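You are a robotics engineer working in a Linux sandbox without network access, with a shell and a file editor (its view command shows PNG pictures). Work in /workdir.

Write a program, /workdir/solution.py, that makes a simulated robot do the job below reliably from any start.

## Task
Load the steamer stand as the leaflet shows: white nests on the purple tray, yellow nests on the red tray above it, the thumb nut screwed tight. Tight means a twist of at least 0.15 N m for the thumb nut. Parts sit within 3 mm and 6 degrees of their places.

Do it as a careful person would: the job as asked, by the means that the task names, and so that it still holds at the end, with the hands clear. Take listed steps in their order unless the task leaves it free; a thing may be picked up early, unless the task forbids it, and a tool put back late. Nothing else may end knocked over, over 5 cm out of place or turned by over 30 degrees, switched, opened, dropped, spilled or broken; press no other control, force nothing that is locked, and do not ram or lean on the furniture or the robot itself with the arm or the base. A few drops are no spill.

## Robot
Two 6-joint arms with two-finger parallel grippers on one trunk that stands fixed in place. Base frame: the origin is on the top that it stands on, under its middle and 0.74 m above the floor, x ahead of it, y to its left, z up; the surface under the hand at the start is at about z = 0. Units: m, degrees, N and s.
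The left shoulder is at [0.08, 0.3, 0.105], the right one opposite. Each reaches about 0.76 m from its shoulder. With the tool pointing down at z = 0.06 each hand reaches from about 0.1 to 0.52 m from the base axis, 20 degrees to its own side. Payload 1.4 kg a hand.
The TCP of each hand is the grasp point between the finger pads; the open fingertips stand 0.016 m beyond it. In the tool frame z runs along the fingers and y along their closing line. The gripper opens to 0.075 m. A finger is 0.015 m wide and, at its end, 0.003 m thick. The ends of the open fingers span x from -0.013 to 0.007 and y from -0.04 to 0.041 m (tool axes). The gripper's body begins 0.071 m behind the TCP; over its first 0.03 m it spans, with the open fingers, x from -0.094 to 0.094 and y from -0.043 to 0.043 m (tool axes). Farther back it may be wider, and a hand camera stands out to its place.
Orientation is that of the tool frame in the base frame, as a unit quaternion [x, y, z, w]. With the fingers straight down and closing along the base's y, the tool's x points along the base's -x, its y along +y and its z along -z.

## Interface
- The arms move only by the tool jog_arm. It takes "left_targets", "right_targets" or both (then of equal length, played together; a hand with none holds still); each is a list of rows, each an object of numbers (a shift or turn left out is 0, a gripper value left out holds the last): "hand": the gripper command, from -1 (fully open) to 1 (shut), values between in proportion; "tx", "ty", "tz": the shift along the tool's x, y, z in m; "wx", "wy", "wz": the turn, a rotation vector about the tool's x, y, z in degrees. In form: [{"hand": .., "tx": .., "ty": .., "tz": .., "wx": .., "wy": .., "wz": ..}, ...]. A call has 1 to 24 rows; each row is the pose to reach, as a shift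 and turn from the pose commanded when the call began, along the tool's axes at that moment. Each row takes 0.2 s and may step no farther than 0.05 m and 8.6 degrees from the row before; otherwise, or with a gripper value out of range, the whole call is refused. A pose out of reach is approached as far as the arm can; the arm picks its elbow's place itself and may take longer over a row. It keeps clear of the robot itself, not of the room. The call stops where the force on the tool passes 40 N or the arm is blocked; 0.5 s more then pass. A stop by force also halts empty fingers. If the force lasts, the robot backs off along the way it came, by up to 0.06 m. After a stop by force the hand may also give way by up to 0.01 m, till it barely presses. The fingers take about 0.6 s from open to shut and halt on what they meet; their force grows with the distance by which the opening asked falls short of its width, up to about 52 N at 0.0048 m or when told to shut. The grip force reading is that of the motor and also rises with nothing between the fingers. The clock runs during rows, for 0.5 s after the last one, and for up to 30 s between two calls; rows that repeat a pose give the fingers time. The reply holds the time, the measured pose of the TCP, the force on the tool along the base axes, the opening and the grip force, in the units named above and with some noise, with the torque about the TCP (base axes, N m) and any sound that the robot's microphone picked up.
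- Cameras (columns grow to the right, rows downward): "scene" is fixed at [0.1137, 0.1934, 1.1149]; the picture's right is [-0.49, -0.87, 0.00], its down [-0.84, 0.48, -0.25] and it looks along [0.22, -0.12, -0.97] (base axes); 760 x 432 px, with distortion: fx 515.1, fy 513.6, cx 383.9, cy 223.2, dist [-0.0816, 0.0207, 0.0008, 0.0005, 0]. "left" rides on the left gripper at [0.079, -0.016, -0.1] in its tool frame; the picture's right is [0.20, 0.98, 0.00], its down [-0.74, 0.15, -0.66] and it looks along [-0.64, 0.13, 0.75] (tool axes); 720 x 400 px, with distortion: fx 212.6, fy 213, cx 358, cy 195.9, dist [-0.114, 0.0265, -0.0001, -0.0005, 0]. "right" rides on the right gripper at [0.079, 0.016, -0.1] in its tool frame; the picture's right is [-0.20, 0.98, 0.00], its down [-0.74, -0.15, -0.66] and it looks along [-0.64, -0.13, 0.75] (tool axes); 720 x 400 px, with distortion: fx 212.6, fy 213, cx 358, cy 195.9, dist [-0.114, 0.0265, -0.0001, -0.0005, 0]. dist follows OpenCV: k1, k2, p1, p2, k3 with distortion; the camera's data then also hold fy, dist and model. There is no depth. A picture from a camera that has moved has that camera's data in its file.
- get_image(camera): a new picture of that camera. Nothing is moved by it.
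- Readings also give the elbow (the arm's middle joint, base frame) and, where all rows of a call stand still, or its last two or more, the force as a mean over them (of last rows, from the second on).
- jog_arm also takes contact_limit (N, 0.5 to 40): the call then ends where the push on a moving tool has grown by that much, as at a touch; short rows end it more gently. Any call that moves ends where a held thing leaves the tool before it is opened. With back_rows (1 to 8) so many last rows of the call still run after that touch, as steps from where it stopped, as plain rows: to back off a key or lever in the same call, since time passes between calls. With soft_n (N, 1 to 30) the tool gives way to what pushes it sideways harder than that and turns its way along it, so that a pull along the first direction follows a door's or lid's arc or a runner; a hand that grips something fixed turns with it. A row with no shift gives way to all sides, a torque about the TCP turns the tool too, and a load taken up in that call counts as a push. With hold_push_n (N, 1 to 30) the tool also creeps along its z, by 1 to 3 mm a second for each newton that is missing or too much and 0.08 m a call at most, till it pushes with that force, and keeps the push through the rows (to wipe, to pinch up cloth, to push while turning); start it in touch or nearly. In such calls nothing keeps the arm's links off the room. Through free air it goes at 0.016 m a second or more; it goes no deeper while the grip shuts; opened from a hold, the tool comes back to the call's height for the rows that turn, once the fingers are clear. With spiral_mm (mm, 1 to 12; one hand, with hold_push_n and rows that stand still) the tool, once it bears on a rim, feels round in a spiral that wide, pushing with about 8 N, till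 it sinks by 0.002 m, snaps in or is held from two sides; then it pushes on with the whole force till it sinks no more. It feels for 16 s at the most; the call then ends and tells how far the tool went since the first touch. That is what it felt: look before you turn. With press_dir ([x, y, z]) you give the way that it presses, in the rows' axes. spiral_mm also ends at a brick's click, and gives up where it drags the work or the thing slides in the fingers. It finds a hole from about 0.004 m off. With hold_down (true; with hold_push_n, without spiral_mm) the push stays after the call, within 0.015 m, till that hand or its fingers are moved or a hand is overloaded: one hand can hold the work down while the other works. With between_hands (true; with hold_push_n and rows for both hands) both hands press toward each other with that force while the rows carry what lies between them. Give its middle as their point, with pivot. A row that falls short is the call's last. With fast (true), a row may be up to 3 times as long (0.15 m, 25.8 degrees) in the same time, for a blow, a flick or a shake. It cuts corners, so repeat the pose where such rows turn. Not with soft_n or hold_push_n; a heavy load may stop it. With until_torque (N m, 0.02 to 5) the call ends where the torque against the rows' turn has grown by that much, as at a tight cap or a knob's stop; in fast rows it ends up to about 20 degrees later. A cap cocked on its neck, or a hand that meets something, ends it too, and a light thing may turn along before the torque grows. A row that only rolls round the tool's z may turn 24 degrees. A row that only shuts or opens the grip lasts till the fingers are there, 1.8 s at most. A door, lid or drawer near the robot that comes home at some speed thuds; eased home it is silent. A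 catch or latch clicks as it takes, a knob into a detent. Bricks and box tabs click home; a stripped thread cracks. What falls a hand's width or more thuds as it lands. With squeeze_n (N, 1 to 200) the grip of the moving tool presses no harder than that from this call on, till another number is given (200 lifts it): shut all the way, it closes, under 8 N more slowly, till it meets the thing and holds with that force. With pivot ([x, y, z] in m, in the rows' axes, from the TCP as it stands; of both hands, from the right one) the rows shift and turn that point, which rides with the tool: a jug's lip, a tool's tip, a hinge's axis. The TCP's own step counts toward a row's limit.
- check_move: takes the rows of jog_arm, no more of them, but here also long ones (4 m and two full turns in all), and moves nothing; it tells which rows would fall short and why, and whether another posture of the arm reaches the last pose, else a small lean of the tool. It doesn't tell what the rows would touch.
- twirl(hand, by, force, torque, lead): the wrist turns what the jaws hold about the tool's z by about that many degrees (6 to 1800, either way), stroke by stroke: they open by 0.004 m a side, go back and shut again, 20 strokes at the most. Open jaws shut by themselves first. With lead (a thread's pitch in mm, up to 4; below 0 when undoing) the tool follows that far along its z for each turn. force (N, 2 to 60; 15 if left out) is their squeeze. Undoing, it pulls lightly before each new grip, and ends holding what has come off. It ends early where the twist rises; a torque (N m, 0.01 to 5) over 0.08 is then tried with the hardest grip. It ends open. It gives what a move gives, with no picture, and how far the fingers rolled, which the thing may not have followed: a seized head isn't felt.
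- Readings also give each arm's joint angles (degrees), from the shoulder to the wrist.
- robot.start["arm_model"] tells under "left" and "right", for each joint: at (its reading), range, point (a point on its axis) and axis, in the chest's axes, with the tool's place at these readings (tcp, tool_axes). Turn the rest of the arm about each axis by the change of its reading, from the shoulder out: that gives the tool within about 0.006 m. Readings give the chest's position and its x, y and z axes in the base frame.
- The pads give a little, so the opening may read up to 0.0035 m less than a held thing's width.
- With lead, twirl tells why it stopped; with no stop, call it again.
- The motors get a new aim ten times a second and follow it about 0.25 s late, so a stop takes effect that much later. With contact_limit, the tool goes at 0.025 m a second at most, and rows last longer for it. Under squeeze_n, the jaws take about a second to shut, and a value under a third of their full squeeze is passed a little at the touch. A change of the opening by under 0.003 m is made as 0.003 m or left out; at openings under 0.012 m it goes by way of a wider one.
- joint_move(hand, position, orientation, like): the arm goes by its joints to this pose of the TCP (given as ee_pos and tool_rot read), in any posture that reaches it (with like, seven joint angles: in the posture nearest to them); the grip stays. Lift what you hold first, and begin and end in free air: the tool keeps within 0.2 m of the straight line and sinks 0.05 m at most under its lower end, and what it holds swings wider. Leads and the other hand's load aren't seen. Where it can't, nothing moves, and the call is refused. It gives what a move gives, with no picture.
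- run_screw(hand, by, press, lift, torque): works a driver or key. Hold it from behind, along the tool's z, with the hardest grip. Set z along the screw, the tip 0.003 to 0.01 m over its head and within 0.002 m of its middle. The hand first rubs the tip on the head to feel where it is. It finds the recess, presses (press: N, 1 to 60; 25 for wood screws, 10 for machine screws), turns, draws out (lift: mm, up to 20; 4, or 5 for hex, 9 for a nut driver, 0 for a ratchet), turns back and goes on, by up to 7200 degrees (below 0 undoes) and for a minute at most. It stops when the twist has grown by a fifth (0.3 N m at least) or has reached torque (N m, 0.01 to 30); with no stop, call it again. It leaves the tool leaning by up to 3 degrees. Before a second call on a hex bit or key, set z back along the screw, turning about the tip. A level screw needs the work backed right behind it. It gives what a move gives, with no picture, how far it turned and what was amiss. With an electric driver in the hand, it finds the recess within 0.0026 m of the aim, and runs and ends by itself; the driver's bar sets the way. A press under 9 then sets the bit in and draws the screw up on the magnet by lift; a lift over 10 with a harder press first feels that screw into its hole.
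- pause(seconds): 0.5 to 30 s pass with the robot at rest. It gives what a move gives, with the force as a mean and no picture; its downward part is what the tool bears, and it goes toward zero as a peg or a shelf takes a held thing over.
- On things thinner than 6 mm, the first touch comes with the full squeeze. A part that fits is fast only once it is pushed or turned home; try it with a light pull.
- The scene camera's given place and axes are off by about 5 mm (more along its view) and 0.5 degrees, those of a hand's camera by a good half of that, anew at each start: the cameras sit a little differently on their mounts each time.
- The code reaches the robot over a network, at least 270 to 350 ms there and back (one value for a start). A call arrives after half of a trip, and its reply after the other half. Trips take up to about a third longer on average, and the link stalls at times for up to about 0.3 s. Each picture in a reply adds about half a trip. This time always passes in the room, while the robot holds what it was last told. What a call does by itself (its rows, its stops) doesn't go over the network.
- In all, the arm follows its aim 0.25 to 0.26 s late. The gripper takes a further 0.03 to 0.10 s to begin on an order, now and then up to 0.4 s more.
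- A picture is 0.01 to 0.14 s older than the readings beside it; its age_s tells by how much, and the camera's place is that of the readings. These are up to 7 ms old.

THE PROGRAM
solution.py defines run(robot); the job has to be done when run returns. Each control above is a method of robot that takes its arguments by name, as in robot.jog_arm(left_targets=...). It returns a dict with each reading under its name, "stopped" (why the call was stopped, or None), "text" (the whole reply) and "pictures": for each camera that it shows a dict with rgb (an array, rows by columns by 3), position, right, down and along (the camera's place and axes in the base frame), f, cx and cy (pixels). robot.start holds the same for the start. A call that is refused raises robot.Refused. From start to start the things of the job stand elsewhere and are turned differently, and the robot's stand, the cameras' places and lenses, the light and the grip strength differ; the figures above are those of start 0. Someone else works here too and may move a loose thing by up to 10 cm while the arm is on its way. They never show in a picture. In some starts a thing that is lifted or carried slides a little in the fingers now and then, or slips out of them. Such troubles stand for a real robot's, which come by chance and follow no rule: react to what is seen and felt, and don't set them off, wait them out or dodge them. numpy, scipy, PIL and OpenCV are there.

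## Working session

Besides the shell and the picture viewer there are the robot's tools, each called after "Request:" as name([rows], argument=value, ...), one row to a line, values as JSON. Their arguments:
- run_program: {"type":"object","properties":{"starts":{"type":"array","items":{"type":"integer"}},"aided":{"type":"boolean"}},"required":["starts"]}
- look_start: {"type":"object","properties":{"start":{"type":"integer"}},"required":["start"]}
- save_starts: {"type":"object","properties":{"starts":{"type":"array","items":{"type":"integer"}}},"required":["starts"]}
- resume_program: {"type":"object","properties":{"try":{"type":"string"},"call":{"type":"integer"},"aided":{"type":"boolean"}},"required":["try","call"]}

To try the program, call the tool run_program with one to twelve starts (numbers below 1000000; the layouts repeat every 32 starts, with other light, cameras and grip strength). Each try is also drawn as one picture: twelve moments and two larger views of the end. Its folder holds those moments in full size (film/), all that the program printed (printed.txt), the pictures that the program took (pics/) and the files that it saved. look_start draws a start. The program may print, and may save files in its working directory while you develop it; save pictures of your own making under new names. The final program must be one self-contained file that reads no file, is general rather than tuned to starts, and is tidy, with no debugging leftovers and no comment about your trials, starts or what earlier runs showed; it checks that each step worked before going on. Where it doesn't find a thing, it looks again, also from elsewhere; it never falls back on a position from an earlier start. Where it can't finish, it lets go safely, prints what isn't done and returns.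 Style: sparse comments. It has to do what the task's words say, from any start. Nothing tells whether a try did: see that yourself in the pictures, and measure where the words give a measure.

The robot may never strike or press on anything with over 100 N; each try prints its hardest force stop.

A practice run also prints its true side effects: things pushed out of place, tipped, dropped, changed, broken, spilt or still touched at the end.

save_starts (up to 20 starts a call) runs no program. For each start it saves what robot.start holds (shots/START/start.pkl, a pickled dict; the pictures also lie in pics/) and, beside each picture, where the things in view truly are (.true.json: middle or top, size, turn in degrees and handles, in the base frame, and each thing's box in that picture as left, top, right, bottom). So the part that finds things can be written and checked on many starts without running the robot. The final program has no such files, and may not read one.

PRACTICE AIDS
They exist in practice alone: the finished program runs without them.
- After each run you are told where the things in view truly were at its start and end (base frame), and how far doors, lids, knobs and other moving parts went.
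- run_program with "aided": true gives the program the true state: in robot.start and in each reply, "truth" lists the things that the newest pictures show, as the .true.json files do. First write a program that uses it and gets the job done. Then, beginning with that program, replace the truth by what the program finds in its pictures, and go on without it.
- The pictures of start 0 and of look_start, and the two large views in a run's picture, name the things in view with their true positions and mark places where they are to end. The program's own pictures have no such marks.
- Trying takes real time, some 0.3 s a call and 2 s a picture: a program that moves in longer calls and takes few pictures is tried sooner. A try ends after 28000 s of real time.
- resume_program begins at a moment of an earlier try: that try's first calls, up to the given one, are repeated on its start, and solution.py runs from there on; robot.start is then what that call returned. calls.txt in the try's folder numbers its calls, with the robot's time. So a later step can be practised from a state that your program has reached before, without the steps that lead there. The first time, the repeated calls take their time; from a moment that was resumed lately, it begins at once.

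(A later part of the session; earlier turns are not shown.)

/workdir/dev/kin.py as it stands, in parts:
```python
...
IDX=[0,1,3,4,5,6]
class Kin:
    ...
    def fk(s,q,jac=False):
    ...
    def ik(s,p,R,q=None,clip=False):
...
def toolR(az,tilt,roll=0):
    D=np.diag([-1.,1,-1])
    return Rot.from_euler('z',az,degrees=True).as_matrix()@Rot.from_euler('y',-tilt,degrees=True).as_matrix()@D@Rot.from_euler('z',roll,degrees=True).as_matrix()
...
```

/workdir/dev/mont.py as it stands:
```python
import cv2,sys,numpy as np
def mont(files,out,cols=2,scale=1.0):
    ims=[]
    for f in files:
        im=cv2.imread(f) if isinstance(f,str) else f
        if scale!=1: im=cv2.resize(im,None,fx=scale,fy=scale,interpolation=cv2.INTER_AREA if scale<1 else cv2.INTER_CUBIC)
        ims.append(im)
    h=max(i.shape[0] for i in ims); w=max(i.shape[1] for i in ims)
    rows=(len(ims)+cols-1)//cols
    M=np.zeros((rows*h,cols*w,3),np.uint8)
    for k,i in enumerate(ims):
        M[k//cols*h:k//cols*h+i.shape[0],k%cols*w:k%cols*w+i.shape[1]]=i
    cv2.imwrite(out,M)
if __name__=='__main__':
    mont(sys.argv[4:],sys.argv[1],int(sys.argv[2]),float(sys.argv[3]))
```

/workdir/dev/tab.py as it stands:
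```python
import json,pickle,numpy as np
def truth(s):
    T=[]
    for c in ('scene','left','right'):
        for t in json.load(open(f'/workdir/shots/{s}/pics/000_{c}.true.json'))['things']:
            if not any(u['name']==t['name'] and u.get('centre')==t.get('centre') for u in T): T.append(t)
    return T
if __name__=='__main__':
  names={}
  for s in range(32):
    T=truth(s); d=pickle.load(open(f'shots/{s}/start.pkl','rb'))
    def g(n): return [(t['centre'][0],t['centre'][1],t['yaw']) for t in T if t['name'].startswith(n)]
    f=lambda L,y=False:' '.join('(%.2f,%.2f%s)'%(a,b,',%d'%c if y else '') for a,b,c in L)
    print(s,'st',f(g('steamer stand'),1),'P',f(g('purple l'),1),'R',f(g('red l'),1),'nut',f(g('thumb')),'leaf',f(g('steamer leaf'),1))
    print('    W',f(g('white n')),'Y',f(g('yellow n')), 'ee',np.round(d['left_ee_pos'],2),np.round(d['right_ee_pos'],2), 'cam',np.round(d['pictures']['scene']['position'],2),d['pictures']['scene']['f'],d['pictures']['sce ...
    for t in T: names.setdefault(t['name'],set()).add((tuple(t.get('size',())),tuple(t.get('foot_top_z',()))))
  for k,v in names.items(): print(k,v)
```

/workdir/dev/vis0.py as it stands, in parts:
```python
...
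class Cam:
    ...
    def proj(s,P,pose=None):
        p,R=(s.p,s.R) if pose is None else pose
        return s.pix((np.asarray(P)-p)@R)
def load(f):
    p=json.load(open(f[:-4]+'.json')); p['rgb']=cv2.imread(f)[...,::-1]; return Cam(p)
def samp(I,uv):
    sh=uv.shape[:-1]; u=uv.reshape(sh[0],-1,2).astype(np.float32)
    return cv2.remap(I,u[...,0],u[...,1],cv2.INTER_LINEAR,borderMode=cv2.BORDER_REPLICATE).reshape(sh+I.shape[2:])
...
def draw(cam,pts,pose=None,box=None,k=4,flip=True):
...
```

View /workdir/dev/m1.png

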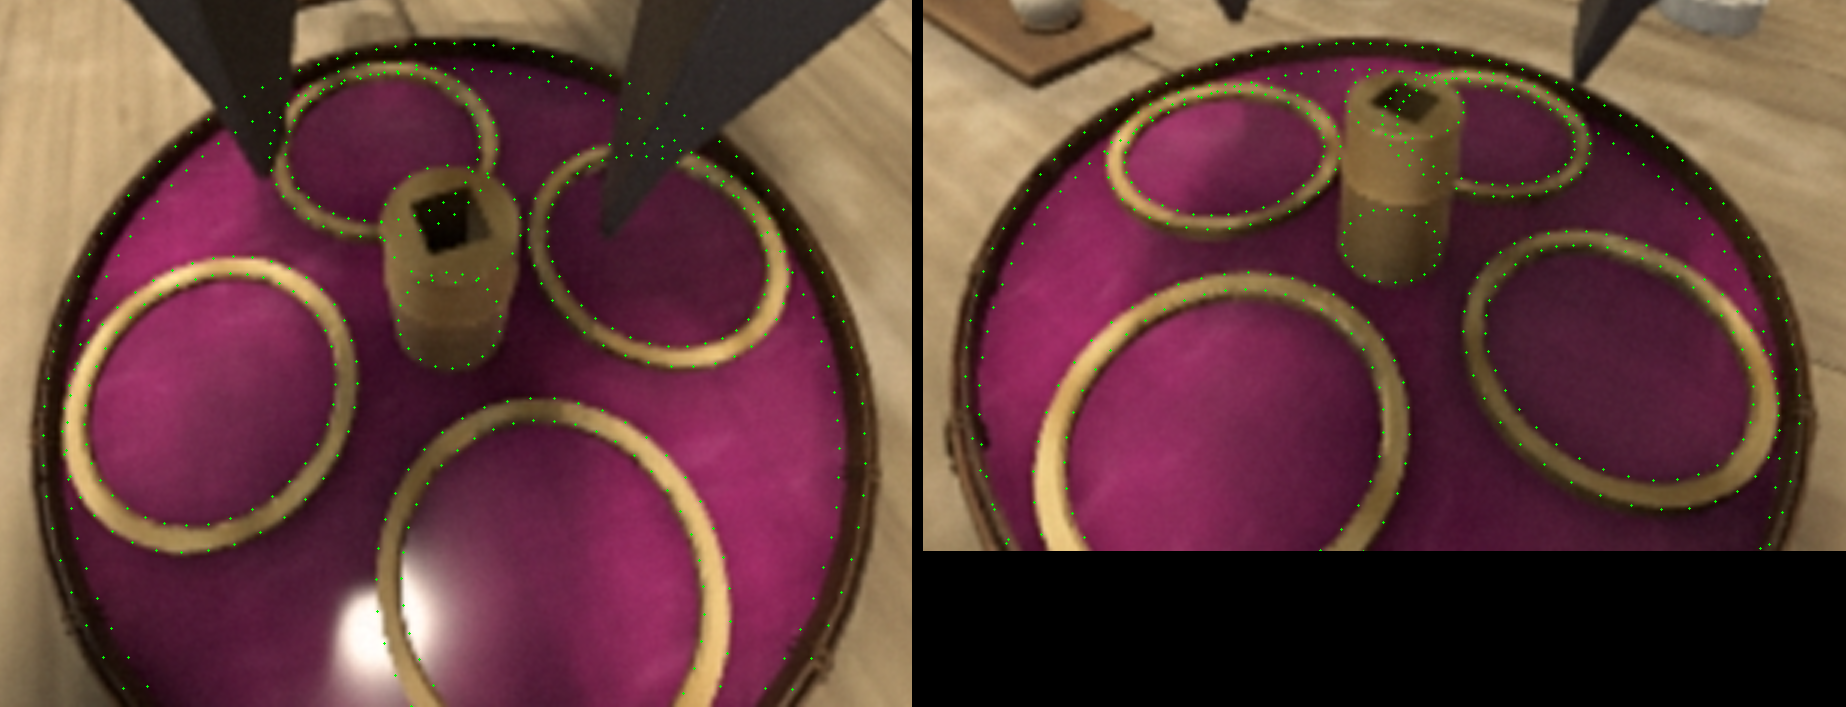

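```bash
cd /workdir/dev; cat > t3.py <<'E'
from vis0 import *
from tab import truth
from scipy.optimize import minimize
a=np.arange(40)*2*np.pi/40; d=np.c_[np.cos(a),np.sin(a),0*a]
out=[]
for s in range(32):
    c=load(f'/workdir/shots/{s}/pics/000_scene.png')
    F=c.rgb[...,0]-c.rgb[...,1]; F=cv2.resize(F,None,fx=3,fy=3,interpolation=cv2.INTER_CUBIC)
    for t in truth(s):
        if 'tray' not in t['name']: continue
        O=np.array(t['centre'])*[1,1,0]; y=np.radians(t['yaw'])
        def pts(x,dr=0): 
            return np.vstack([O+[x[0]+x[3]*np.cos(y+x[2]*10+k*np.pi/2),x[1]+x[3]*np.sin(y+x[2]*10+k*np.pi/2),.007]+(x[4]+dr)*d for k in range(4)])
        g=lambda P:samp(F,(c.proj(P)+.5)*3-.5)
        f=lambda x:(g(pts(x))-.5*g(pts(x,-.005))-.5*g(pts(x,.005))).mean()
        b=min((f([dx,dy,0,.059,.0318]),dx,dy) for dx in np.arange(-.024,.025,.002) for dy in np.arange(-.024,.025,.002))
        r=minimize(f,[b[1],b[2],0,.059,.0318],method='Nelder-Mead',options=dict(initial_simplex=np.array([b[1],b[2],0,.059,.0318])+np.r_[[[0]*5],np.eye(5)*.001],xatol=1e-6))
        if r.fun<-25: out.append(np.r_[r.x*1000,r.fun])
out=np.array(out); print(len(out),out.mean(0),out.std(0),np.median(out,0),np.abs(out).max(0))
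E
python3 t3.py
```

```text
15 [  3.96996545   2.25819492   0.13983785  57.99591101  31.28977574
 -33.14546165] [ 5.7770655   7.13164848  0.63550257  0.36472597  0.22936591 12.525813  ] [  4.98873274   3.67439932   0.08964334  57.80247829  31.34215617
 -28.40784264] [14.46105474 14.53436635  1.38838477 58.66976967 31.64236333 77.7610321 ]
```

```bash
cd /workdir/dev; cat > t4.py <<'E'
from vis0 import *
from mont import mont
D='/workdir/runs/005_start20/pics/'
names=['007','009','012','014','018','059','065']
C=[load(D+n+'_left.png') for n in names]
O=np.array([.326,.059,0]); yaw=np.radians(-85)
def pose(c,x): return c.p+x[:3],Rot.from_rotvec(x[3:]).as_matrix()@c.R
Z=np.array([0,0,1.])
def model(c,x,dm):
    zt,th,hw,zs,zp,rs,yw=dm
    ps=pose(c,x); e=ps[0]-O
    a=np.arange(90)*2*np.pi/90; d=np.c_[np.cos(a),np.sin(a),0*a]
    P=[];T=[];V=[]
    p=O+.08*d+Z*zt; front=((ps[0]-p)*d).sum(1)>0
    P+=[p,p-Z*th];T+=[np.cross(Z,d)]*2;V+=[~front,front]
    y=yaw+yw*10
    cs=[np.array([np.cos(y+np.pi/4+k*np.pi/2),np.sin(y+np.pi/4+k*np.pi/2),0])*hw*2**.5 for k in range(4)]
    fn=[(cs[k]+cs[(k+1)%4])/2 for k in range(4)]; fv=[(e-f)@f>0 for f in fn]
    for k in range(4):
        z=np.linspace(zt+.003,zs-.003,24); P.append(O+cs[k]+z[:,None]*Z);T.append(np.tile(Z,(24,1)));V.append(np.full(24,fv[k] or fv[k-1]))
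        u=np.linspace(.15,.85,6)[:,None]; q=cs[k]*(1-u)+cs[(k+1)%4]*u; t=np.tile(cs[(k+1)%4]-cs[k],(6,1))
        P+=[O+q+Z*zt,O+q+Z*zs];T+=[t,t];V+=[np.full(6,fv[k])]*2
    s=np.cross(Z,e); s/=np.linalg.norm(s)
    for sg in (1,-1):
        z=np.linspace(zp+.002,.146,8); P.append(O+sg*rs*s+z[:,None]*Z);T.append(np.tile(Z,(8,1)));V.append(np.ones(8,bool))
    d=d[::6]; P+=[O+rs*d+Z*.148,O+rs*d+Z*zp];T+=[np.cross(Z,d)]*2;V+=[np.ones(15,bool),d@e>.5*np.linalg.norm(e[:2])]
    P,T,V=np.vstack(P),np.vstack(T),np.concatenate(V); T/=np.linalg.norm(T,axis=1)[:,None]
    uv=c.proj(P,ps); t=c.proj(P+1e-4*T,ps)-uv; n=np.c_[t[:,1],-t[:,0]]; n/=np.linalg.norm(n,axis=1)[:,None]
    return uv,n,V&(uv[:,1]>3),P
dims=np.array([.028,.008,.006,.122,.13,.004,0])
def grad(c,uv,n): 
    return np.linalg.norm(samp(c.rgb,uv+.7*n)-samp(c.rgb,uv-.7*n),axis=-1)
X=[]
from scipy.optimize import minimize
for c in C:
    x=np.r_[-.008,-.003,.003,.03,-.017,0]
    uv,n,V,P=model(c,x,dims); uv,n=uv[V],n[V]
    b=max((np.sqrt(grad(c,uv+[dx,dy],n)).mean(),dx,dy) for dx in range(-20,21) for dy in range(-20,21))
    dist=np.linalg.norm(c.p-O-.06*Z)
    x[:3]-=c.R@np.array([b[1],b[2],0])/212*dist*.9
    def f(x):
        uv,n,V,P=model(c,x,dims); return -np.sqrt(grad(c,uv[V],n[V])).mean()
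    rs=np.random.RandomState(0); fx=f(x)
    for it in range(1500):
        s=.003*.998**it; w=rs.randn(3)*s*4; y=x+np.r_[rs.randn(3)*s*.5+np.cross(w,c.p-O-.06*Z),w]; fy=f(y)
        if fy<fx: x,fx=y,fy
    X.append(x); print(b,fx)
for L in (4,4,3,3,3,2,2,2,1.5,1.5):
    obs=[]
    for c,x in zip(C,X):
        uv,n,V,P=model(c,x,dims); o=np.arange(-L,L+.01,.25)
        g=grad(c,uv[:,None]+n[:,None]*o[None,:,None],n[:,None]); g=cv2.GaussianBlur(g,(7,3),1.2)
        k=g.argmax(1); ok=(g.max(1)>5)&(k>0)&(k<len(o)-1)&V
        obs.append((uv+n*o[k][:,None],n,ok))
    def res(v): return np.concatenate([(((model(c,v[7+6*i:13+6*i],v[:7])[0]-ob[0])*ob[1]).sum(1))[ob[2]] for i,(c,ob) in enumerate(zip(C,obs))]+[(v[7:].reshape(-1,6)[:,5])*100])
    r=least_squares(res,np.r_[dims,np.ravel(X)],loss='cauchy',f_scale=.4,x_scale=.001,max_nfev=8); dims=r.x[:7]; X=r.x[7:].reshape(-1,6)
    print(np.round(dims*1000,2),np.median(np.abs(r.fun)),len(r.fun))
ims=[]
for c,x in zip(C,X):
    print(np.round(x[:3]*1000,1),np.round(np.degrees(x[3:]),2))
    uv,n,V,P=model(c,x,dims)
    ims.append(draw(c,[P[V]],pose(c,x),k=3))
mont([ims[1],ims[2],ims[4]],'m1.png',3)
pickle.dump((X,dims),open('t4.pkl','wb'))
E
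python3 t4.py
```

```text
(np.float32(3.9862847), -4, -4) -4.505703
(np.float32(3.9623759), -3, -6) -4.7608366
(np.float32(3.9094245), 5, -1) -4.7402277
(np.float32(4.3307185), -10, -4) -4.706191
(np.float32(3.8289626), -7, 7) -3.9646804
(np.float32(4.0395126), -6, -4) -4.250318
(np.float32(4.041927), -5, -2) -4.365221
[ 30.02   4.53   6.   123.9  129.9    3.13   0.95] 0.3487417896055944 1268
[ 30.98   4.22   6.01 124.3  129.88   3.03   0.57] 0.3029562706598664 1248
[ 31.32   4.     6.03 124.46 129.9    3.01  -1.78] 0.2845436735480593 1236
[ 31.88   4.11   6.08 124.37 129.84   3.    -1.74] 0.26411028725316965 1240
[ 31.92   4.18   6.08 124.44 129.81   3.    -1.8 ] 0.2603734922175874 1234
[ 32.14   4.51   6.11 124.52 129.93   3.02  -1.91] 0.24676217548815074 1185
[ 32.12   4.63   6.12 124.53 129.89   3.03  -1.92] 0.24569186116658706 1179
[ 32.15   4.45   6.13 124.53 129.9    3.03  -2.03] 0.2504106300737126 1180
[ 32.22   4.57   6.12 124.57 129.92   3.04  -1.81] 0.23008939837393746 1113
[ 32.17   4.68   6.12 124.56 129.85   3.06  -1.9 ] 0.23241801930658887 1117
[-9.1  0.2  2.3] [ 0.62 -2.95  0.09]
[-2.2 -5.6  9.3] [ 2.02 -0.81 -0.03]
[-11.7  -4.9   0.9] [ 1.06 -2.88 -0.04]
[6.1 2.2 4.7] [ 0.72 -2.75 -9.88]
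[-1.6 -1.  -0.9] [ 2.17 -0.85  0.13]
[-7.9  2.5  1.9] [ 1.05 -2.92 -0.06]
[-9.7  5.6  0.5] [ 0.92 -3.32 -0.79]
```

View /workdir/dev/m1.png

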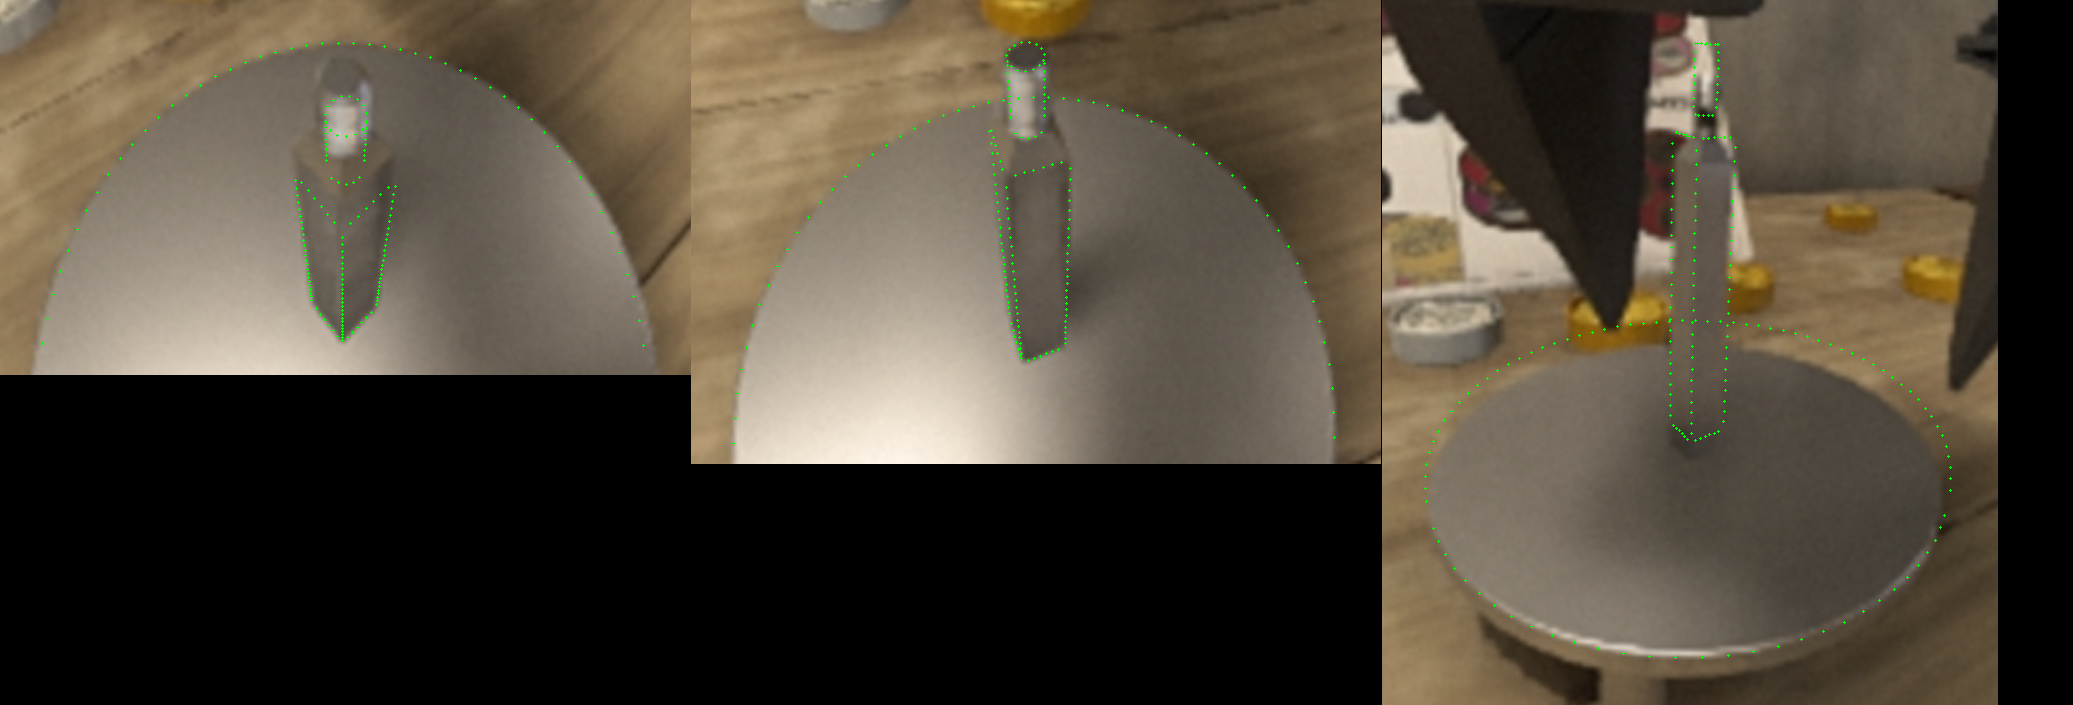

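```bash
cd /workdir/dev; cat > t5.py <<'E'
from kin import *
np.set_printoptions(suppress=True,linewidth=160,precision=2)
d=pickle.load(open('/workdir/shots/20/start.pkl','rb'))
K=Kin(d['arm_model']['left'],np.array(d['chest position']))
for run in ('004_start20','005_start20'):
  L=pickle.load(open(f'/workdir/runs/{run}/log.pkl','rb'))
  p=np.array([.4,.295,.12]);R=toolR(0,0)
  p=np.array(d['left_ee_pos']);R=Rot.from_quat(d['left_tool_rot']).as_matrix()
  qp=K.q0
  for n,k,r in L:
    if n!='jog_arm' or 'left_targets' not in k: continue
    if any('out of reach' in a for a in r): break
    w=k['left_targets'][-1]; p=p+R@[w['tx'],w['ty'],w['tz']]; R=R@Rot.from_rotvec([w['wx'],w['wy'],w['wz']],degrees=True).as_matrix()
    q=np.radians(np.array(r['left_joint angles'])[IDX]); qc,_=K.ik(p,R,q)
    pf,Rf=K.fk(q)
    print('fk-read',(pf-r['left_ee_pos'])*1000,'dq',np.degrees(q-qp).round(0),'cmd-meas',np.degrees(qc-q)); qp=q
E
python3 t5.py; cat > t6.py <<'E'
from vis0 import *
d=pickle.load(open('/workdir/shots/20/start.pkl','rb'))
for h in ('left','right'):
    c=Cam(d['pictures'][h]); R=Rot.from_quat(d[h+'_tool_rot']).as_matrix(); p=np.array(d[h+'_ee_pos'])
    c.p=R.T@(c.p-p); c.R=R.T@c.R; print(c.p,c.R.round(3))
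c=load('/workdir/runs/005_start20/pics/025_left.png'); c0=Cam(d['pictures']['left']); R=Rot.from_quat(d['left_tool_rot']).as_matrix(); p=np.array(d['left_ee_pos']); c.p=R.T@(c0.p-p); c.R=R.T@c0.R
def box(x,y,z,n=20):
    u=np.linspace(0,1,n)[:,None]; cs=np.array([[x[0],y[0],z],[x[1],y[0],z],[x[1],y[1],z],[x[0],y[1],z]]); return np.vstack([cs[k]*(1-u)+cs[(k+1)%4]*u for k in range(4)])
cv2.imwrite('m1.png',draw(c,[box((-.043,.043),(-.094,.094),-.071),box((-.013,.007),(-.04,.041),.016),box((-.0075,.0075),(-.0375,.0375),0)],box=np.array([150,100,560,400]),k=3))
E
python3 t6.py
```

```text
fk-read [ 0.08 -0.37  0.15] dq [ -0. -25.  11.  -5.   0.  -0.] cmd-meas [-0.31 -0.65  0.66 -0.91  0.49 -0.41]
fk-read [-0.18 -0.3  -0.1 ] dq [ 19.  16. -15. -16.   2.   3.] cmd-meas [ 0.05  0.74 -0.64 -1.54  0.66  0.04]
fk-read [-0.03  0.08  0.  ] dq [  2.   3.  -0. -13.   2.   1.] cmd-meas [ 0.39  1.21 -0.77 -2.19  0.96  0.47]
fk-read [-0.21  0.32 -0.16] dq [-11.  -3.   6.  -3.  -2.  -3.] cmd-meas [-0.13 -1.01  0.57 -1.06 -1.01 -0.8 ]
fk-read [-0.04  0.28 -0.18] dq [ 23.   8. -12.   1.   4.   5.] cmd-meas [ 0.13  1.39 -1.62  1.59  0.92  0.35]
fk-read [-0.16  0.07  0.02] dq [-14. -24.  17.  27.  -5.  -6.] cmd-meas [-0.45 -0.53  0.32  1.51 -0.74 -0.99]
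fk-read [-0.06  0.21  0.38] dq [19.  8. -7.  5.  0.  3.] cmd-meas [ 0.29  1.3  -1.86  1.48  0.72  0.71]
fk-read [-0.18 -0.03 -0.05] dq [ -4. -17.  23.  -4.  -2.  -7.] cmd-meas [-0.19 -0.41  0.58 -1.56 -0.69 -1.13]
fk-read [-0.07 -0.11  0.04] dq [ -4.  -9.  29. -23.  -4.  -8.] cmd-meas [-0.3  -0.52  0.4  -2.33 -0.63 -0.84]
fk-read [-0.33 -0.23 -0.36] dq [  1.   8. -23.  20.   2.  -0.] cmd-meas [ 0.11  1.15 -1.44  2.97  0.48  0.34]
fk-read [ 0.09  0.21 -0.07] dq [-52.   9.   2.   6.   3.  12.] cmd-meas [-0.32  0.59 -1.06  0.67  0.39  0.88]
fk-read [-0.12  0.04 -0.06] dq [ -2. -21.  25. -22.  -0.  -1.] cmd-meas [-0.37 -0.94  1.05 -1.18 -0.55 -0.58]
fk-read [-0.36  0.27 -0.06] dq [  0.   4. -23.  20.  -0.  -0.] cmd-meas [-0.15  0.84 -1.06  2.74 -0.14 -0.15]
fk-read [-0.41  0.17 -0.31] dq [92. 24. -1. -6.  1.  3.] cmd-meas [ 0.1   0.86 -1.34 -0.13 -0.51 -1.2 ]
fk-read [-0.25  0.39  0.01] dq [ -0. -13.  -8.   5.  -0.  -1.] cmd-meas [ 0.11 -0.41 -0.72  1.13 -0.26 -0.37]
fk-read [0.17 0.03 0.04] dq [-29.   1. -12.  -9. -17. -22.] cmd-meas [-0.39  0.98 -1.44 -0.87 -1.69 -1.06]
fk-read [-0.07 -0.26 -0.06] dq [ -0. -25.  11.  -5.   0.  -0.] cmd-meas [-0.21 -0.45  0.76 -1.01  0.59 -0.31]
fk-read [-0.2  -0.23  0.28] dq [ 38.   9. -12.   1.   1.   2.] cmd-meas [-0.01  1.   -1.06  0.88  0.32  0.21]
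fk-read [ 0.19  0.29 -0.13] dq [  3.  10.  -2.  -5.  -3. -10.] cmd-meas [ 0.38  0.82 -1.   -0.91 -0.61 -0.89]
fk-read [-0.55 -0.12  0.08] dq [  1.  14. -17.   9.   0.  -0.] cmd-meas [ 0.35  1.32 -1.84  1.43  0.49 -0.27]
fk-read [-0.05 -0.03 -0.38] dq [-2. -6. 10. -4.  5. 20.] cmd-meas [-0.5  -1.49  0.46 -0.64  0.51  0.94]
fk-read [-0.32  0.04  0.2 ] dq [  5.  -0.  -0.   1. -11. -46.] cmd-meas [ 0.3   0.18 -1.26  1.04 -0.41 -0.87]
fk-read [ 0.16  0.12 -0.09] dq [ -1. -39.  34.  -8.   7.  30.] cmd-meas [-0.08 -0.23  0.91  0.02  0.94  1.98]
fk-read [ 0.1  -0.09  0.07] dq [  4.   4.  21. -28.   2.   6.] cmd-meas [ 0.51  0.45  0.66 -2.69  0.8   0.71]
fk-read [ 0.35 -0.14  0.3 ] dq [ -4.  -9.  24. -22.  -1.  -2.] cmd-meas [-0.6   0.18  1.   -4.96 -0.73 -0.96]
fk-read [ 0.08  0.13 -0.1 ] dq [ -0.   4. -43.  47.  -0.  -1.] cmd-meas [-0.08  0.87 -0.89  2.92 -0.16 -0.22]
fk-read [ 0.25  0.06 -0.33] dq [-59.   3.   3.  11.   1.   5.] cmd-meas [-0.21  0.49 -1.26  0.79  0.55  0.24]
fk-read [-0.39 -0.1  -0.15] dq [-5. 19.  6. -6. -0. -4.] cmd-meas [-0.23  0.75  0.28 -0.33  0.23 -0.31]
fk-read [-0.4   0.03  0.04] dq [ -9. -10.  13. -11.   0.  30.] cmd-meas [-0.27 -0.84  0.61 -0.68 -0.1   1.03]
fk-read [ 0.16  0.12 -0.09] dq [ 12.  -7.   7.  -8.  -6. -65.] cmd-meas [ 0.55 -0.78  0.65 -0.64 -0.47 -0.72]
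fk-read [ 0.03  0.03 -0.11] dq [ -4. -20.   3.  -1.   4.  33.] cmd-meas [-0.32 -0.89  0.63  0.26  0.83  1.65]
[ 0.07867126 -0.01559641 -0.10031109] [[ 0.2   -0.738 -0.644]
 [ 0.98   0.15   0.132]
 [-0.001 -0.658  0.753]]
[ 0.07941695  0.01773597 -0.09960363] [[-0.203 -0.738 -0.643]
 [ 0.979 -0.155 -0.131]
 [-0.003 -0.657  0.754]]
```

View /workdir/dev/m1.png

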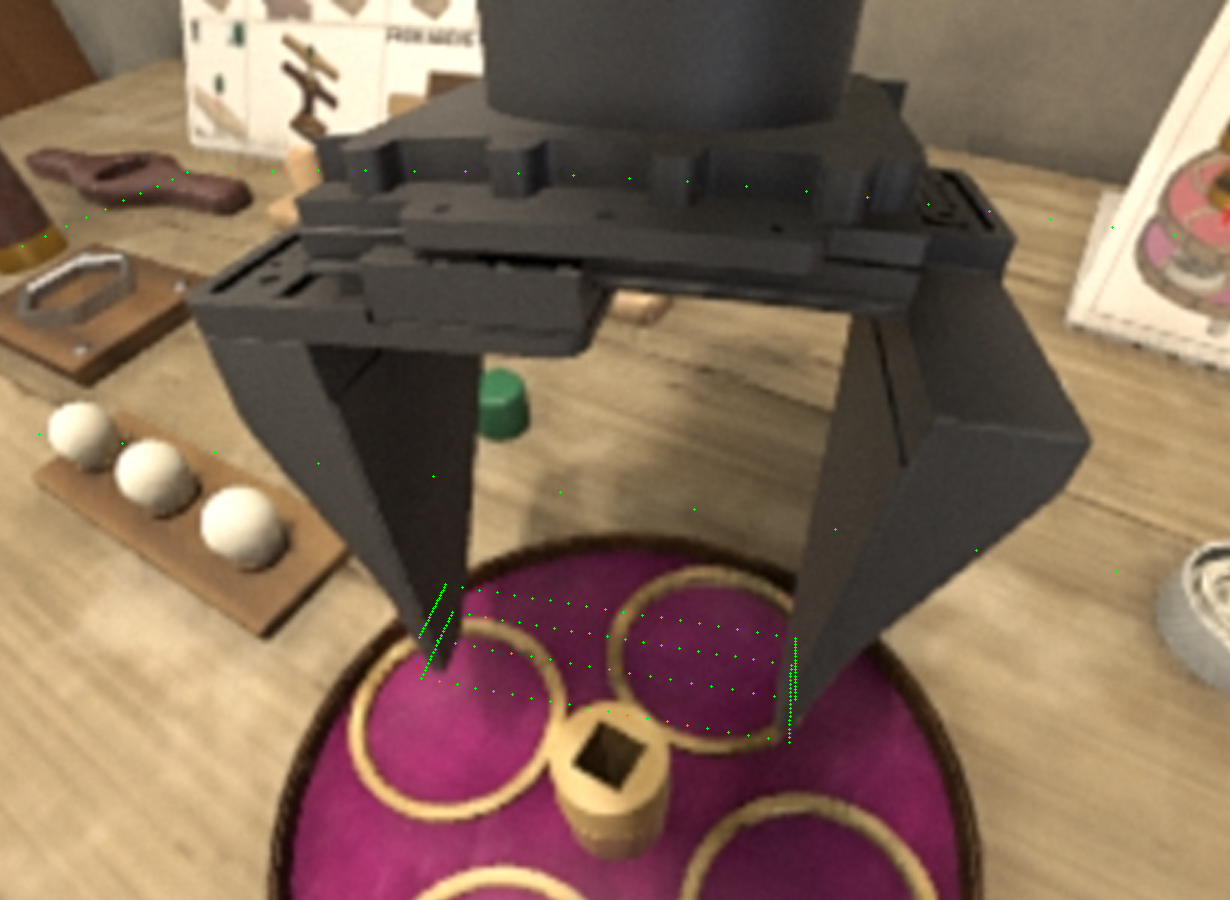

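```bash
cd /workdir
cat > dev/base.py <<'E'
import numpy as np, pickle, cv2, time
from scipy.spatial.transform import Rotation as Rot
np.set_printoptions(suppress=True,linewidth=200,precision=2)
IDX=[0,1,3,4,5,6]
def toolR(az,tilt,roll=0):
    D=np.diag([-1.,1,-1])
    return Rot.from_euler('z',az,degrees=True).as_matrix()@Rot.from_euler('y',-tilt,degrees=True).as_matrix()@D@Rot.from_euler('z',roll,degrees=True).as_matrix()
class Kin:
    def __init__(s,m,chest):
        s.q0=np.radians(np.array(m['at'])[IDX]); s.lim=np.radians(np.array(m['range'])[IDX])
        s.pt=np.array(m['point'])[IDX]+chest; s.ax=np.array(m['axis'])[IDX]; s.ax/=np.linalg.norm(s.ax,axis=1)[:,None]
        s.p=np.array(m['tcp'])+chest; s.R=Rot.from_matrix(np.array(m['tool_axes']).T).as_matrix()
    def fk(s,q,jac=False):
        R=np.eye(3);t=np.zeros(3);P=[];A=[]
        for i in range(6):
            P.append(R@s.pt[i]+t);A.append(R@s.ax[i])
            r=cv2.Rodrigues(s.ax[i]*(q[i]-s.q0[i]))[0]
            t=t+R@(s.pt[i]-r@s.pt[i]);R=R@r
        p=R@s.p+t;R=R@s.R
        if not jac: return p,R
        P=np.array(P);A=np.array(A)
        return p,R,np.vstack([np.cross(A,p-P).T,A.T]),P
    def ik(s,p,R,q=None):
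        q=s.q0.copy() if q is None else q.copy()
        for it in range(60):
            p1,R1,J,_=s.fk(q,True)
            e=np.r_[p-p1,Rot.from_matrix(R@R1.T).as_rotvec()]
            if np.abs(e).max()<1e-6: break
            d=np.linalg.solve(J.T@J+1e-5*np.eye(6),J.T@e)
            q+=d*min(1,0.4/np.abs(d).max())
        return q,np.abs(e).max()
    def ok(s,p,R,m=3):
        q,e=s.ik(p,R); return q if e<1e-4 and (q>s.lim[:,0]+np.radians(m)).all() and (q<s.lim[:,1]-np.radians(m)).all() else None
class Bot:
    def __init__(s,robot):
        s.r=robot; s.last=robot.start; s.log=[('start',{},robot.start,None)]
        s.K={h:Kin(robot.start['arm_model'][h],np.array(robot.start['chest position'])) for h in ('left','right')}
        s.qc={h:s.K[h].q0.copy() for h in s.K}
    def pose(s,h): return np.array(s.last[h+'_ee_pos']),Rot.from_quat(s.last[h+'_tool_rot']).as_matrix()
    def q(s,h): return s.K[h].ik(*s.pose(h),np.radians(np.array(s.last[h+'_joint angles'])[IDX]))[0]
    def call(s,n,**k):
        r=getattr(s.r,n)(**k)
        if 'left_ee_pos' in r: s.last=r
        ex={a:b for a,b in r.items() if not a.startswith(('left_','right_','chest','left joints','right joints')) and a not in ('text','truth','pictures','t','taken') and b}
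        if ex: print('  !',n,ex)
        s.log.append((n,k,r,dict(s.qc))); return r
    def sync(s,h,p,R):
        s.qc[h]=s.K[h].ik(np.array(p),R)[0]
        return s.call('joint_move',hand=h,position=[float(v) for v in p],orientation=[float(v) for v in Rot.from_matrix(R).as_quat()])
    def rows(s,h,Q,hand=None,**k):
        while len(Q):
            p0,R0=s.K[h].fk(s.qc[h]); rows=[]
            for q in Q[:24]:
                p,R=s.K[h].fk(q); row=dict(zip(('tx','ty','tz','wx','wy','wz'),map(float,np.r_[R0.T@(p-p0),Rot.from_matrix(R0.T@R).as_rotvec(degrees=True)])))
                if hand is not None: row['hand']=hand
                rows.append(row)
            s.qc[h]=q; Q=Q[24:]
            r=s.call('jog_arm',**{h+'_targets':rows},**k)
        return r
    def goq(s,h,q,hold=0,step=.035,**k):
        q0=s.qc[h]; n=1
        while True:
            Q=[q0+(q-q0)*i/n for i in range(n+1)]; F=[s.K[h].fk(x) for x in Q]
            if all(np.linalg.norm(a[0]-b[0])<step and Rot.from_matrix(a[1].T@b[1]).magnitude()<.14 for a,b in zip(F,F[1:])): break
            n+=1
        return s.rows(h,Q[1:]+[q]*hold,**k)
    def go(s,h,p,R,**k):
        q=s.K[h].ok(np.array(p),R,0); assert q is not None,(p,R)
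        return s.goq(h,q,**k)
    def snap(s,c): return s.call('get_image',camera=c)
    def save(s): pickle.dump(s.log,open('log.pkl','wb'))
def find(r,n): return [np.array(t['centre']) for t in r['truth'] if t['name'].startswith(n)]
E
cat dev/base.py > solution.py; cat >> solution.py <<'E'
def run(robot):
    b=Bot(robot); h='left'
    t0=time.time()
    for p,R in (([.27,.375,.13],toolR(20,8)),([.45,.2,.17],toolR(-10,28))):
        r=b.sync(h,p,R); print('joint_move',r['t'],np.degrees(b.qc[h]-b.q(h)),time.time()-t0)
        for i in range(2):
            r=b.call('pause',seconds=2); print('pause',r['t'],np.degrees(b.qc[h]-b.q(h)))
        q0=b.qc[h].copy(); sg=np.array([.4,1,-1,1,1,1])
        for i,a in enumerate(list(np.arange(.5,4.1,.5))+list(np.arange(3.5,-4.1,-.5))+list(np.arange(-3.5,.1,.5))):
            r=b.rows(h,[q0+np.radians(a)*sg]); print(a,r['t'],'cmd-meas',np.degrees(b.qc[h]-b.q(h)),'meas',np.degrees(b.q(h)-q0),r[h+'_ft_force'],r[h+'_moment'])
            if p[0]<.3 and i%2: b.snap(h)
        band=np.radians([.6,1.5,1.5,3,1.3,1.3])
        for n in (6,10,16,23):
          for s in (1,-1):
            b.goq(h,q0+s*np.radians(4)*sg)
            r=b.rows(h,[q0+band*np.sign(sg)*(1-i/n*.7)*(-1)**(i//2) for i in range(n)]+[q0]); print('dither',n,r['t'],np.degrees(b.qc[h]-b.q(h)),(b.pose(h)[0]-p)*1000)
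    print(time.time()-t0)
    b.go('left',[.33,.12,.22],toolR(-75,40))
    b.sync('right',[.36,-.2,.2],toolR(0,20))
    for az in (0,45,-45,90):
        for tl in (20,25,30,35):
            p=[.36,-.07,.16];R=toolR(30,tl,az)
            if b.K['right'].ok(np.array(p),R) is not None: break
        b.go('right',p,R); b.snap('left')
    b.save()
E
```

```text
(no output)
```

Request:
run_program(starts=[3], aided=true)

```text
start 3: the program crashed; ended at 58 s after 55 calls; force stops 0; side effects: none; picture: runs/006_start3/film.png
truly, at the start (base frame, m): steamer stand middle [0.345, 0.07, 0.074], turned -90.0 degrees; purple lined steaming tray middle [0.251, 0.308, 0.025], turned -27.0 degrees; white noodle nest middle [0.483, 0.11, 0.009], turned 53.0 degrees; white noodle nest middle [0.459, 0.221, 0.009], turned 120.0 degrees; white noodle nest middle [0.465, 0.353, 0.009], turned 58.0 degrees; white noodle nest middle [0.584, 0.4, 0.009], turned 173.0 degrees; red lined steaming tray middle [0.24, -0.141, 0.025], turned -173.0 degrees; yellow noodle nest middle [0.506, 0.017, 0.009], turned 91.0 degrees; yellow noodle nest middle [0.474, -0.115, 0.009], turned 114.0 degrees; yellow noodle nest middle [0.606, -0.196, 0.009], turned -67.0 degrees; yellow noodle nest middle [0.421, -0.214, 0.009], turned 101.0 degrees; thumb nut middle [0.215, 0.052, 0.012], turned 29.0 degrees; plunger cap middle [0.375, 0.51, 0.011], turned 90.0 degrees; stiff dough ball middle [0.265, 0.545, 0.023], turned 90.0 degrees; plunger peg middle [0.375, 0.585, 0.053], turned 90.0 degrees; steamer leaflet middle [0.674, 0.107, 0.133], turned -92.0 degrees
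truly, at the end (base frame, m): steamer stand middle [0.345, 0.07, 0.074], turned -90.0 degrees; purple lined steaming tray middle [0.251, 0.308, 0.025], turned -27.0 degrees; white noodle nest middle [0.483, 0.11, 0.009], turned 53.0 degrees; white noodle nest middle [0.459, 0.221, 0.009], turned 120.0 degrees; white noodle nest middle [0.465, 0.353, 0.009], turned 58.0 degrees; white noodle nest middle [0.584, 0.4, 0.009], turned 173.0 degrees; red lined steaming tray middle [0.24, -0.141, 0.025], turned -173.0 degrees; yellow noodle nest middle [0.506, 0.017, 0.009], turned 91.0 degrees; yellow noodle nest middle [0.474, -0.115, 0.009], turned 114.0 degrees; yellow noodle nest middle [0.606, -0.196, 0.009], turned -67.0 degrees; yellow noodle nest middle [0.421, -0.214, 0.009], turned 101.0 degrees; thumb nut middle [0.215, 0.052, 0.012], turned 29.0 degrees; stiff dough ball middle [0.265, 0.545, 0.023], turned 90.0 degrees; plunger cap middle [0.375, 0.51, 0.011], turned 90.0 degrees; stiff dough ball middle [0.265, 0.605, 0.023], turned 90.0 degrees; stiff dough ball middle [0.265, 0.665, 0.023], turned 90.0 degrees
1.65 -1.82 -1.62 -1.46] [2.9, 0.9, 1.0] [0.0, 0.05, 0.04]
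-3.0 37.6 cmd-meas [-0.62 -1.21  0.95 -0.65 -0.75 -0.88] meas [-0.58 -1.79  2.05 -2.35 -2.25 -2.12] [3.3, 1.0, 1.5] [0.04, 0.04, 0.05]
-3.5 39.3 cmd-meas [-0.57 -0.88  0.69 -0.37 -0.78 -0.96] meas [-0.83 -2.62  2.81 -3.13 -2.72 -2.54] [4.2, 0.6, 2.3] [0.03, 0.06, 0.06]
-4.0 40.5 cmd-meas [-0.58 -0.76  0.55 -0.35 -0.85 -0.76] meas [-1.02 -3.24  3.45 -3.65 -3.15 -3.24] [3.4, 0.2, 1.5] [0.0, 0.07, 0.06]
-3.5 42.2 cmd-meas [-0.21 -0.39  0.13  0.03 -0.13 -0.22] meas [-1.19 -3.11  3.37 -3.53 -3.37 -3.28] [0.5, -0.3, 1.0] [0.0, 0.05, 0.05]
-3.0 43.3 cmd-meas [-0.21  0.15 -0.4   0.56  0.23  0.21] meas [-0.99 -3.15  3.4  -3.56 -3.23 -3.21] [-0.3, 0.6, 0.0] [-0.06, -0.02, -0.05]
-2.5 45.3 cmd-meas [ 0.1   0.61 -0.88  0.79  0.43  0.51] meas [-1.1  -3.11  3.38 -3.29 -2.93 -3.01] [-1.6, -1.3, -1.9] [0.03, -0.04, -0.05]
-2.0 46.6 cmd-meas [ 0.14  0.58 -1.13  0.61  0.43  0.46] meas [-0.94 -2.58  3.13 -2.61 -2.43 -2.46] [-2.7, -0.3, -2.0] [-0.03, -0.05, -0.06]
-1.5 48.3 cmd-meas [ 0.29  0.39 -0.97  0.6   0.66  0.49] meas [-0.89 -1.89  2.47 -2.1  -2.16 -1.99] [-3.3, -0.6, -1.9] [-0.06, -0.05, -0.07]
-1.0 49.4 cmd-meas [ 0.15  0.82 -1.27  0.74  0.56  0.37] meas [-0.55 -1.82  2.27 -1.74 -1.56 -1.37] [-3.1, 0.2, -2.0] [-0.02, -0.03, -0.07]
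-0.5 51.0 cmd-meas [ 0.35  0.57 -0.99  0.7   0.59  0.57] meas [-0.55 -1.07  1.49 -1.2  -1.09 -1.07] [-4.0, 0.2, -1.7] [0.0, -0.04, -0.05]
0.0 52.1 cmd-meas [ 0.33  0.5  -0.83  0.39  0.56  0.67] meas [-0.33 -0.5   0.83 -0.39 -0.56 -0.67] [-3.3, 0.0, -2.4] [-0.08, -0.04, -0.03]
dither 6 56.1 [-0.01 -0.07 -0.21 -0.49 -0.13 -0.19] [-2.8 -0.8 -1. ]
Traceback (most recent call last):
  File "solution.py", line 88, in run
    r=b.rows(h,[q0+band*np.sign(sg)*(1-i/n*.7)*(-1)**(i//2) for i in range(n)]+[q0]); print('dither',n,r['t'],np.degrees(b.qc[h]-b.q(h)),(b.pose(h)[0]-p)*1000)
  File "solution.py", line 58, in rows
    r=s.call('jog_arm',**{h+'_targets':rows},**k)
  File "solution.py", line 42, in call
    r=getattr(s.r,n)(**k)
Refused: row 1 steps farther than a row can; nothing moved
```

```bash
cd /workdir; head -30 runs/006_start3/printed.txt | cut -c1-170; sed -i 's/b.goq(h,q0+s\*np.radians(4)\*sg)/b.goq(h,q0+s*np.radians(2.5)*sg)/; s/r=b.rows(h,\[q0+band\*np.sign(sg)\*(1-i\/n\*.7)\*(-1)\*\*(i\/\/2) for i in range(n)\]+\[q0\])/r=b.rows(h,[q0]+[q0+band*np.sign(sg)*(1-i\/n*.7)*(-1)**(i\/\/2) for i in range(n)]+[q0])/; s/for n in (6,10,16,23)/for n in (6,10,16,22)/; s/band=np.radians(\[.6,1.5,1.5,3,1.3,1.3\])/band=np.radians([.6,1.3,1.3,1.2,1.1,1.1])/' solution.py
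```

```text
joint_move 1.3 [-0.21  0.03  0.58 -1.75  0.01 -0.4 ] 0.9728786945343018
pause 4.3 [-0.15  0.04  0.54 -0.44  0.   -0.36]
pause 7.2 [-0.06  0.05  0.51 -0.43  0.13 -0.28]
0.5 8.4 cmd-meas [ 0.12  0.56 -0.02  0.09  0.62  0.2 ] meas [ 0.08 -0.06 -0.48  0.41 -0.12  0.3 ] [-1.2, -0.9, 0.7] [-0.02, -0.03, -0.01]
1.0 9.6 cmd-meas [ 0.1   0.84 -0.5   0.62  0.72  0.52] meas [ 0.3   0.16 -0.5   0.38  0.28  0.48] [-1.8, -0.4, -0.8] [-0.02, -0.07, -0.05]
1.5 11.3 cmd-meas [ 0.21  0.52 -0.94  0.55  0.73  0.49] meas [ 0.39  0.98 -0.56  0.95  0.77  1.01] [-2.5, 0.3, -1.5] [-0.02, -0.06, -0.04]
2.0 12.4 cmd-meas [ 0.35  0.72 -1.23  0.76  0.69  0.73] meas [ 0.45  1.28 -0.77  1.24  1.31  1.27] [-3.1, -1.1, -1.7] [-0.04, -0.04, -0.02]
2.5 14.1 cmd-meas [ 0.43  0.96 -1.21  0.7   0.76  0.66] meas [ 0.57  1.54 -1.29  1.8   1.74  1.84] [-4.2, -0.6, -2.9] [-0.02, -0.07, -0.04]
3.0 15.2 cmd-meas [ 0.46  0.71 -1.07  0.56  0.78  0.77] meas [ 0.74  2.29 -1.93  2.44  2.22  2.23] [-3.2, 0.2, -2.7] [-0.05, -0.07, -0.06]
3.5 16.8 cmd-meas [ 0.56  0.87 -1.    0.65  0.77  0.86] meas [ 0.84  2.63 -2.5   2.85  2.73  2.64] [-3.0, 0.0, -2.4] [0.0, -0.05, -0.04]
4.0 17.9 cmd-meas [ 0.65  0.74 -1.08  0.59  0.91  0.99] meas [ 0.95  3.26 -2.92  3.41  3.09  3.01] [-3.3, 0.5, -2.9] [0.0, -0.02, -0.05]
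3.5 19.5 cmd-meas [ 0.28  0.15 -0.43 -0.11  0.38  0.32] meas [ 1.12  3.35 -3.07  3.61  3.12  3.18] [-1.7, -0.2, -1.2] [-0.03, -0.02, 0.01]
3.0 20.6 cmd-meas [ 0.11 -0.25 -0.   -0.51 -0.1  -0.15] meas [ 1.09  3.25 -3.    3.51  3.1   3.15] [-0.2, -0.6, 0.1] [-0.03, 0.01, -0.02]
2.5 22.2 cmd-meas [ 0.03 -0.73  0.52 -0.72 -0.43 -0.52] meas [ 0.97  3.23 -3.02  3.22  2.93  3.02] [1.8, 0.1, 0.4] [0.02, 0.04, 0.03]
2.0 23.3 cmd-meas [ 0.04 -1.23  1.05 -0.7  -0.59 -0.45] meas [ 0.76  3.23 -3.05  2.7   2.59  2.45] [3.3, 0.9, 1.4] [0.06, 0.05, 0.03]
1.5 25.0 cmd-meas [-0.19 -0.8   0.82 -0.52 -0.6  -0.43] meas [ 0.79  2.3  -2.32  2.02  2.1   1.93] [2.9, 0.3, 2.5] [0.05, 0.03, 0.04]
1.0 26.2 cmd-meas [-0.27 -1.23  1.02 -0.63 -0.58 -0.47] meas [ 0.67  2.23 -2.02  1.63  1.58  1.47] [3.2, 0.2, 2.2] [0.02, 0.04, 0.03]
0.5 27.9 cmd-meas [-0.26 -0.83  0.76 -0.61 -0.71 -0.55] meas [ 0.46  1.33 -1.26  1.11  1.21  1.05] [3.6, 0.9, 2.9] [-0.01, 0.06, 0.06]
0.0 29.2 cmd-meas [-0.42 -0.64  0.7  -0.6  -0.85 -0.69] meas [ 0.42  0.64 -0.7   0.6   0.85  0.69] [2.9, 0.5, 2.7] [0.03, 0.03, 0.04]
-0.5 30.8 cmd-meas [-0.3  -1.07  0.94 -0.78 -0.68 -0.55] meas [ 0.1   0.57 -0.44  0.28  0.18  0.05] [3.0, 0.2, 1.7] [0.02, 0.06, 0.04]
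-1.0 32.0 cmd-meas [-0.31 -0.97  0.71 -0.63 -0.7  -0.66] meas [-0.09 -0.03  0.29 -0.37 -0.3  -0.34] [3.5, 0.5, 1.6] [0.02, 0.03, 0.0]
-1.5 33.8 cmd-meas [-0.36 -0.85  0.75 -0.68 -0.7  -0.72] meas [-0.24 -0.65  0.75 -0.82 -0.8  -0.78] [4.3, 1.3, 2.4] [0.01, 0.02, 0.03]
-2.0 34.9 cmd-meas [-0.39 -0.84  0.63 -0.57 -0.72 -0.87] meas [-0.41 -1.16  1.37 -1.43 -1.28 -1.13] [4.1, 0.7, 1.2] [0.03, 0.08, 0.03]
-2.5 36.5 cmd-meas [-0.58 -1.05  0.85 -0.68 -0.88 -1.04] meas [-0.42 -1.45  1.65 -1.82 -1.62 -1.46] [2.9, 0.9, 1.0] [0.0, 0.05, 0.04]
-3.0 37.6 cmd-meas [-0.62 -1.21  0.95 -0.65 -0.75 -0.88] meas [-0.58 -1.79  2.05 -2.35 -2.25 -2.12] [3.3, 1.0, 1.5] [0.04, 0.04, 0.05]
-3.5 39.3 cmd-meas [-0.57 -0.88  0.69 -0.37 -0.78 -0.96] meas [-0.83 -2.62  2.81 -3.13 -2.72 -2.54] [4.2, 0.6, 2.3] [0.03, 0.06, 0.06]
-4.0 40.5 cmd-meas [-0.58 -0.76  0.55 -0.35 -0.85 -0.76] meas [-1.02 -3.24  3.45 -3.65 -3.15 -3.24] [3.4, 0.2, 1.5] [0.0, 0.07, 0.06]
-3.5 42.2 cmd-meas [-0.21 -0.39  0.13  0.03 -0.13 -0.22] meas [-1.19 -3.11  3.37 -3.53 -3.37 -3.28] [0.5, -0.3, 1.0] [0.0, 0.05, 0.05]
-3.0 43.3 cmd-meas [-0.21  0.15 -0.4   0.56  0.23  0.21] meas [-0.99 -3.15  3.4  -3.56 -3.23 -3.21] [-0.3, 0.6, 0.0] [-0.06, -0.02, -0.05]
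-2.5 45.3 cmd-meas [ 0.1   0.61 -0.88  0.79  0.43  0.51] meas [-1.1  -3.11  3.38 -3.29 -2.93 -3.01] [-1.6, -1.3, -1.9] [0.03, -0.04, -0.05]
```

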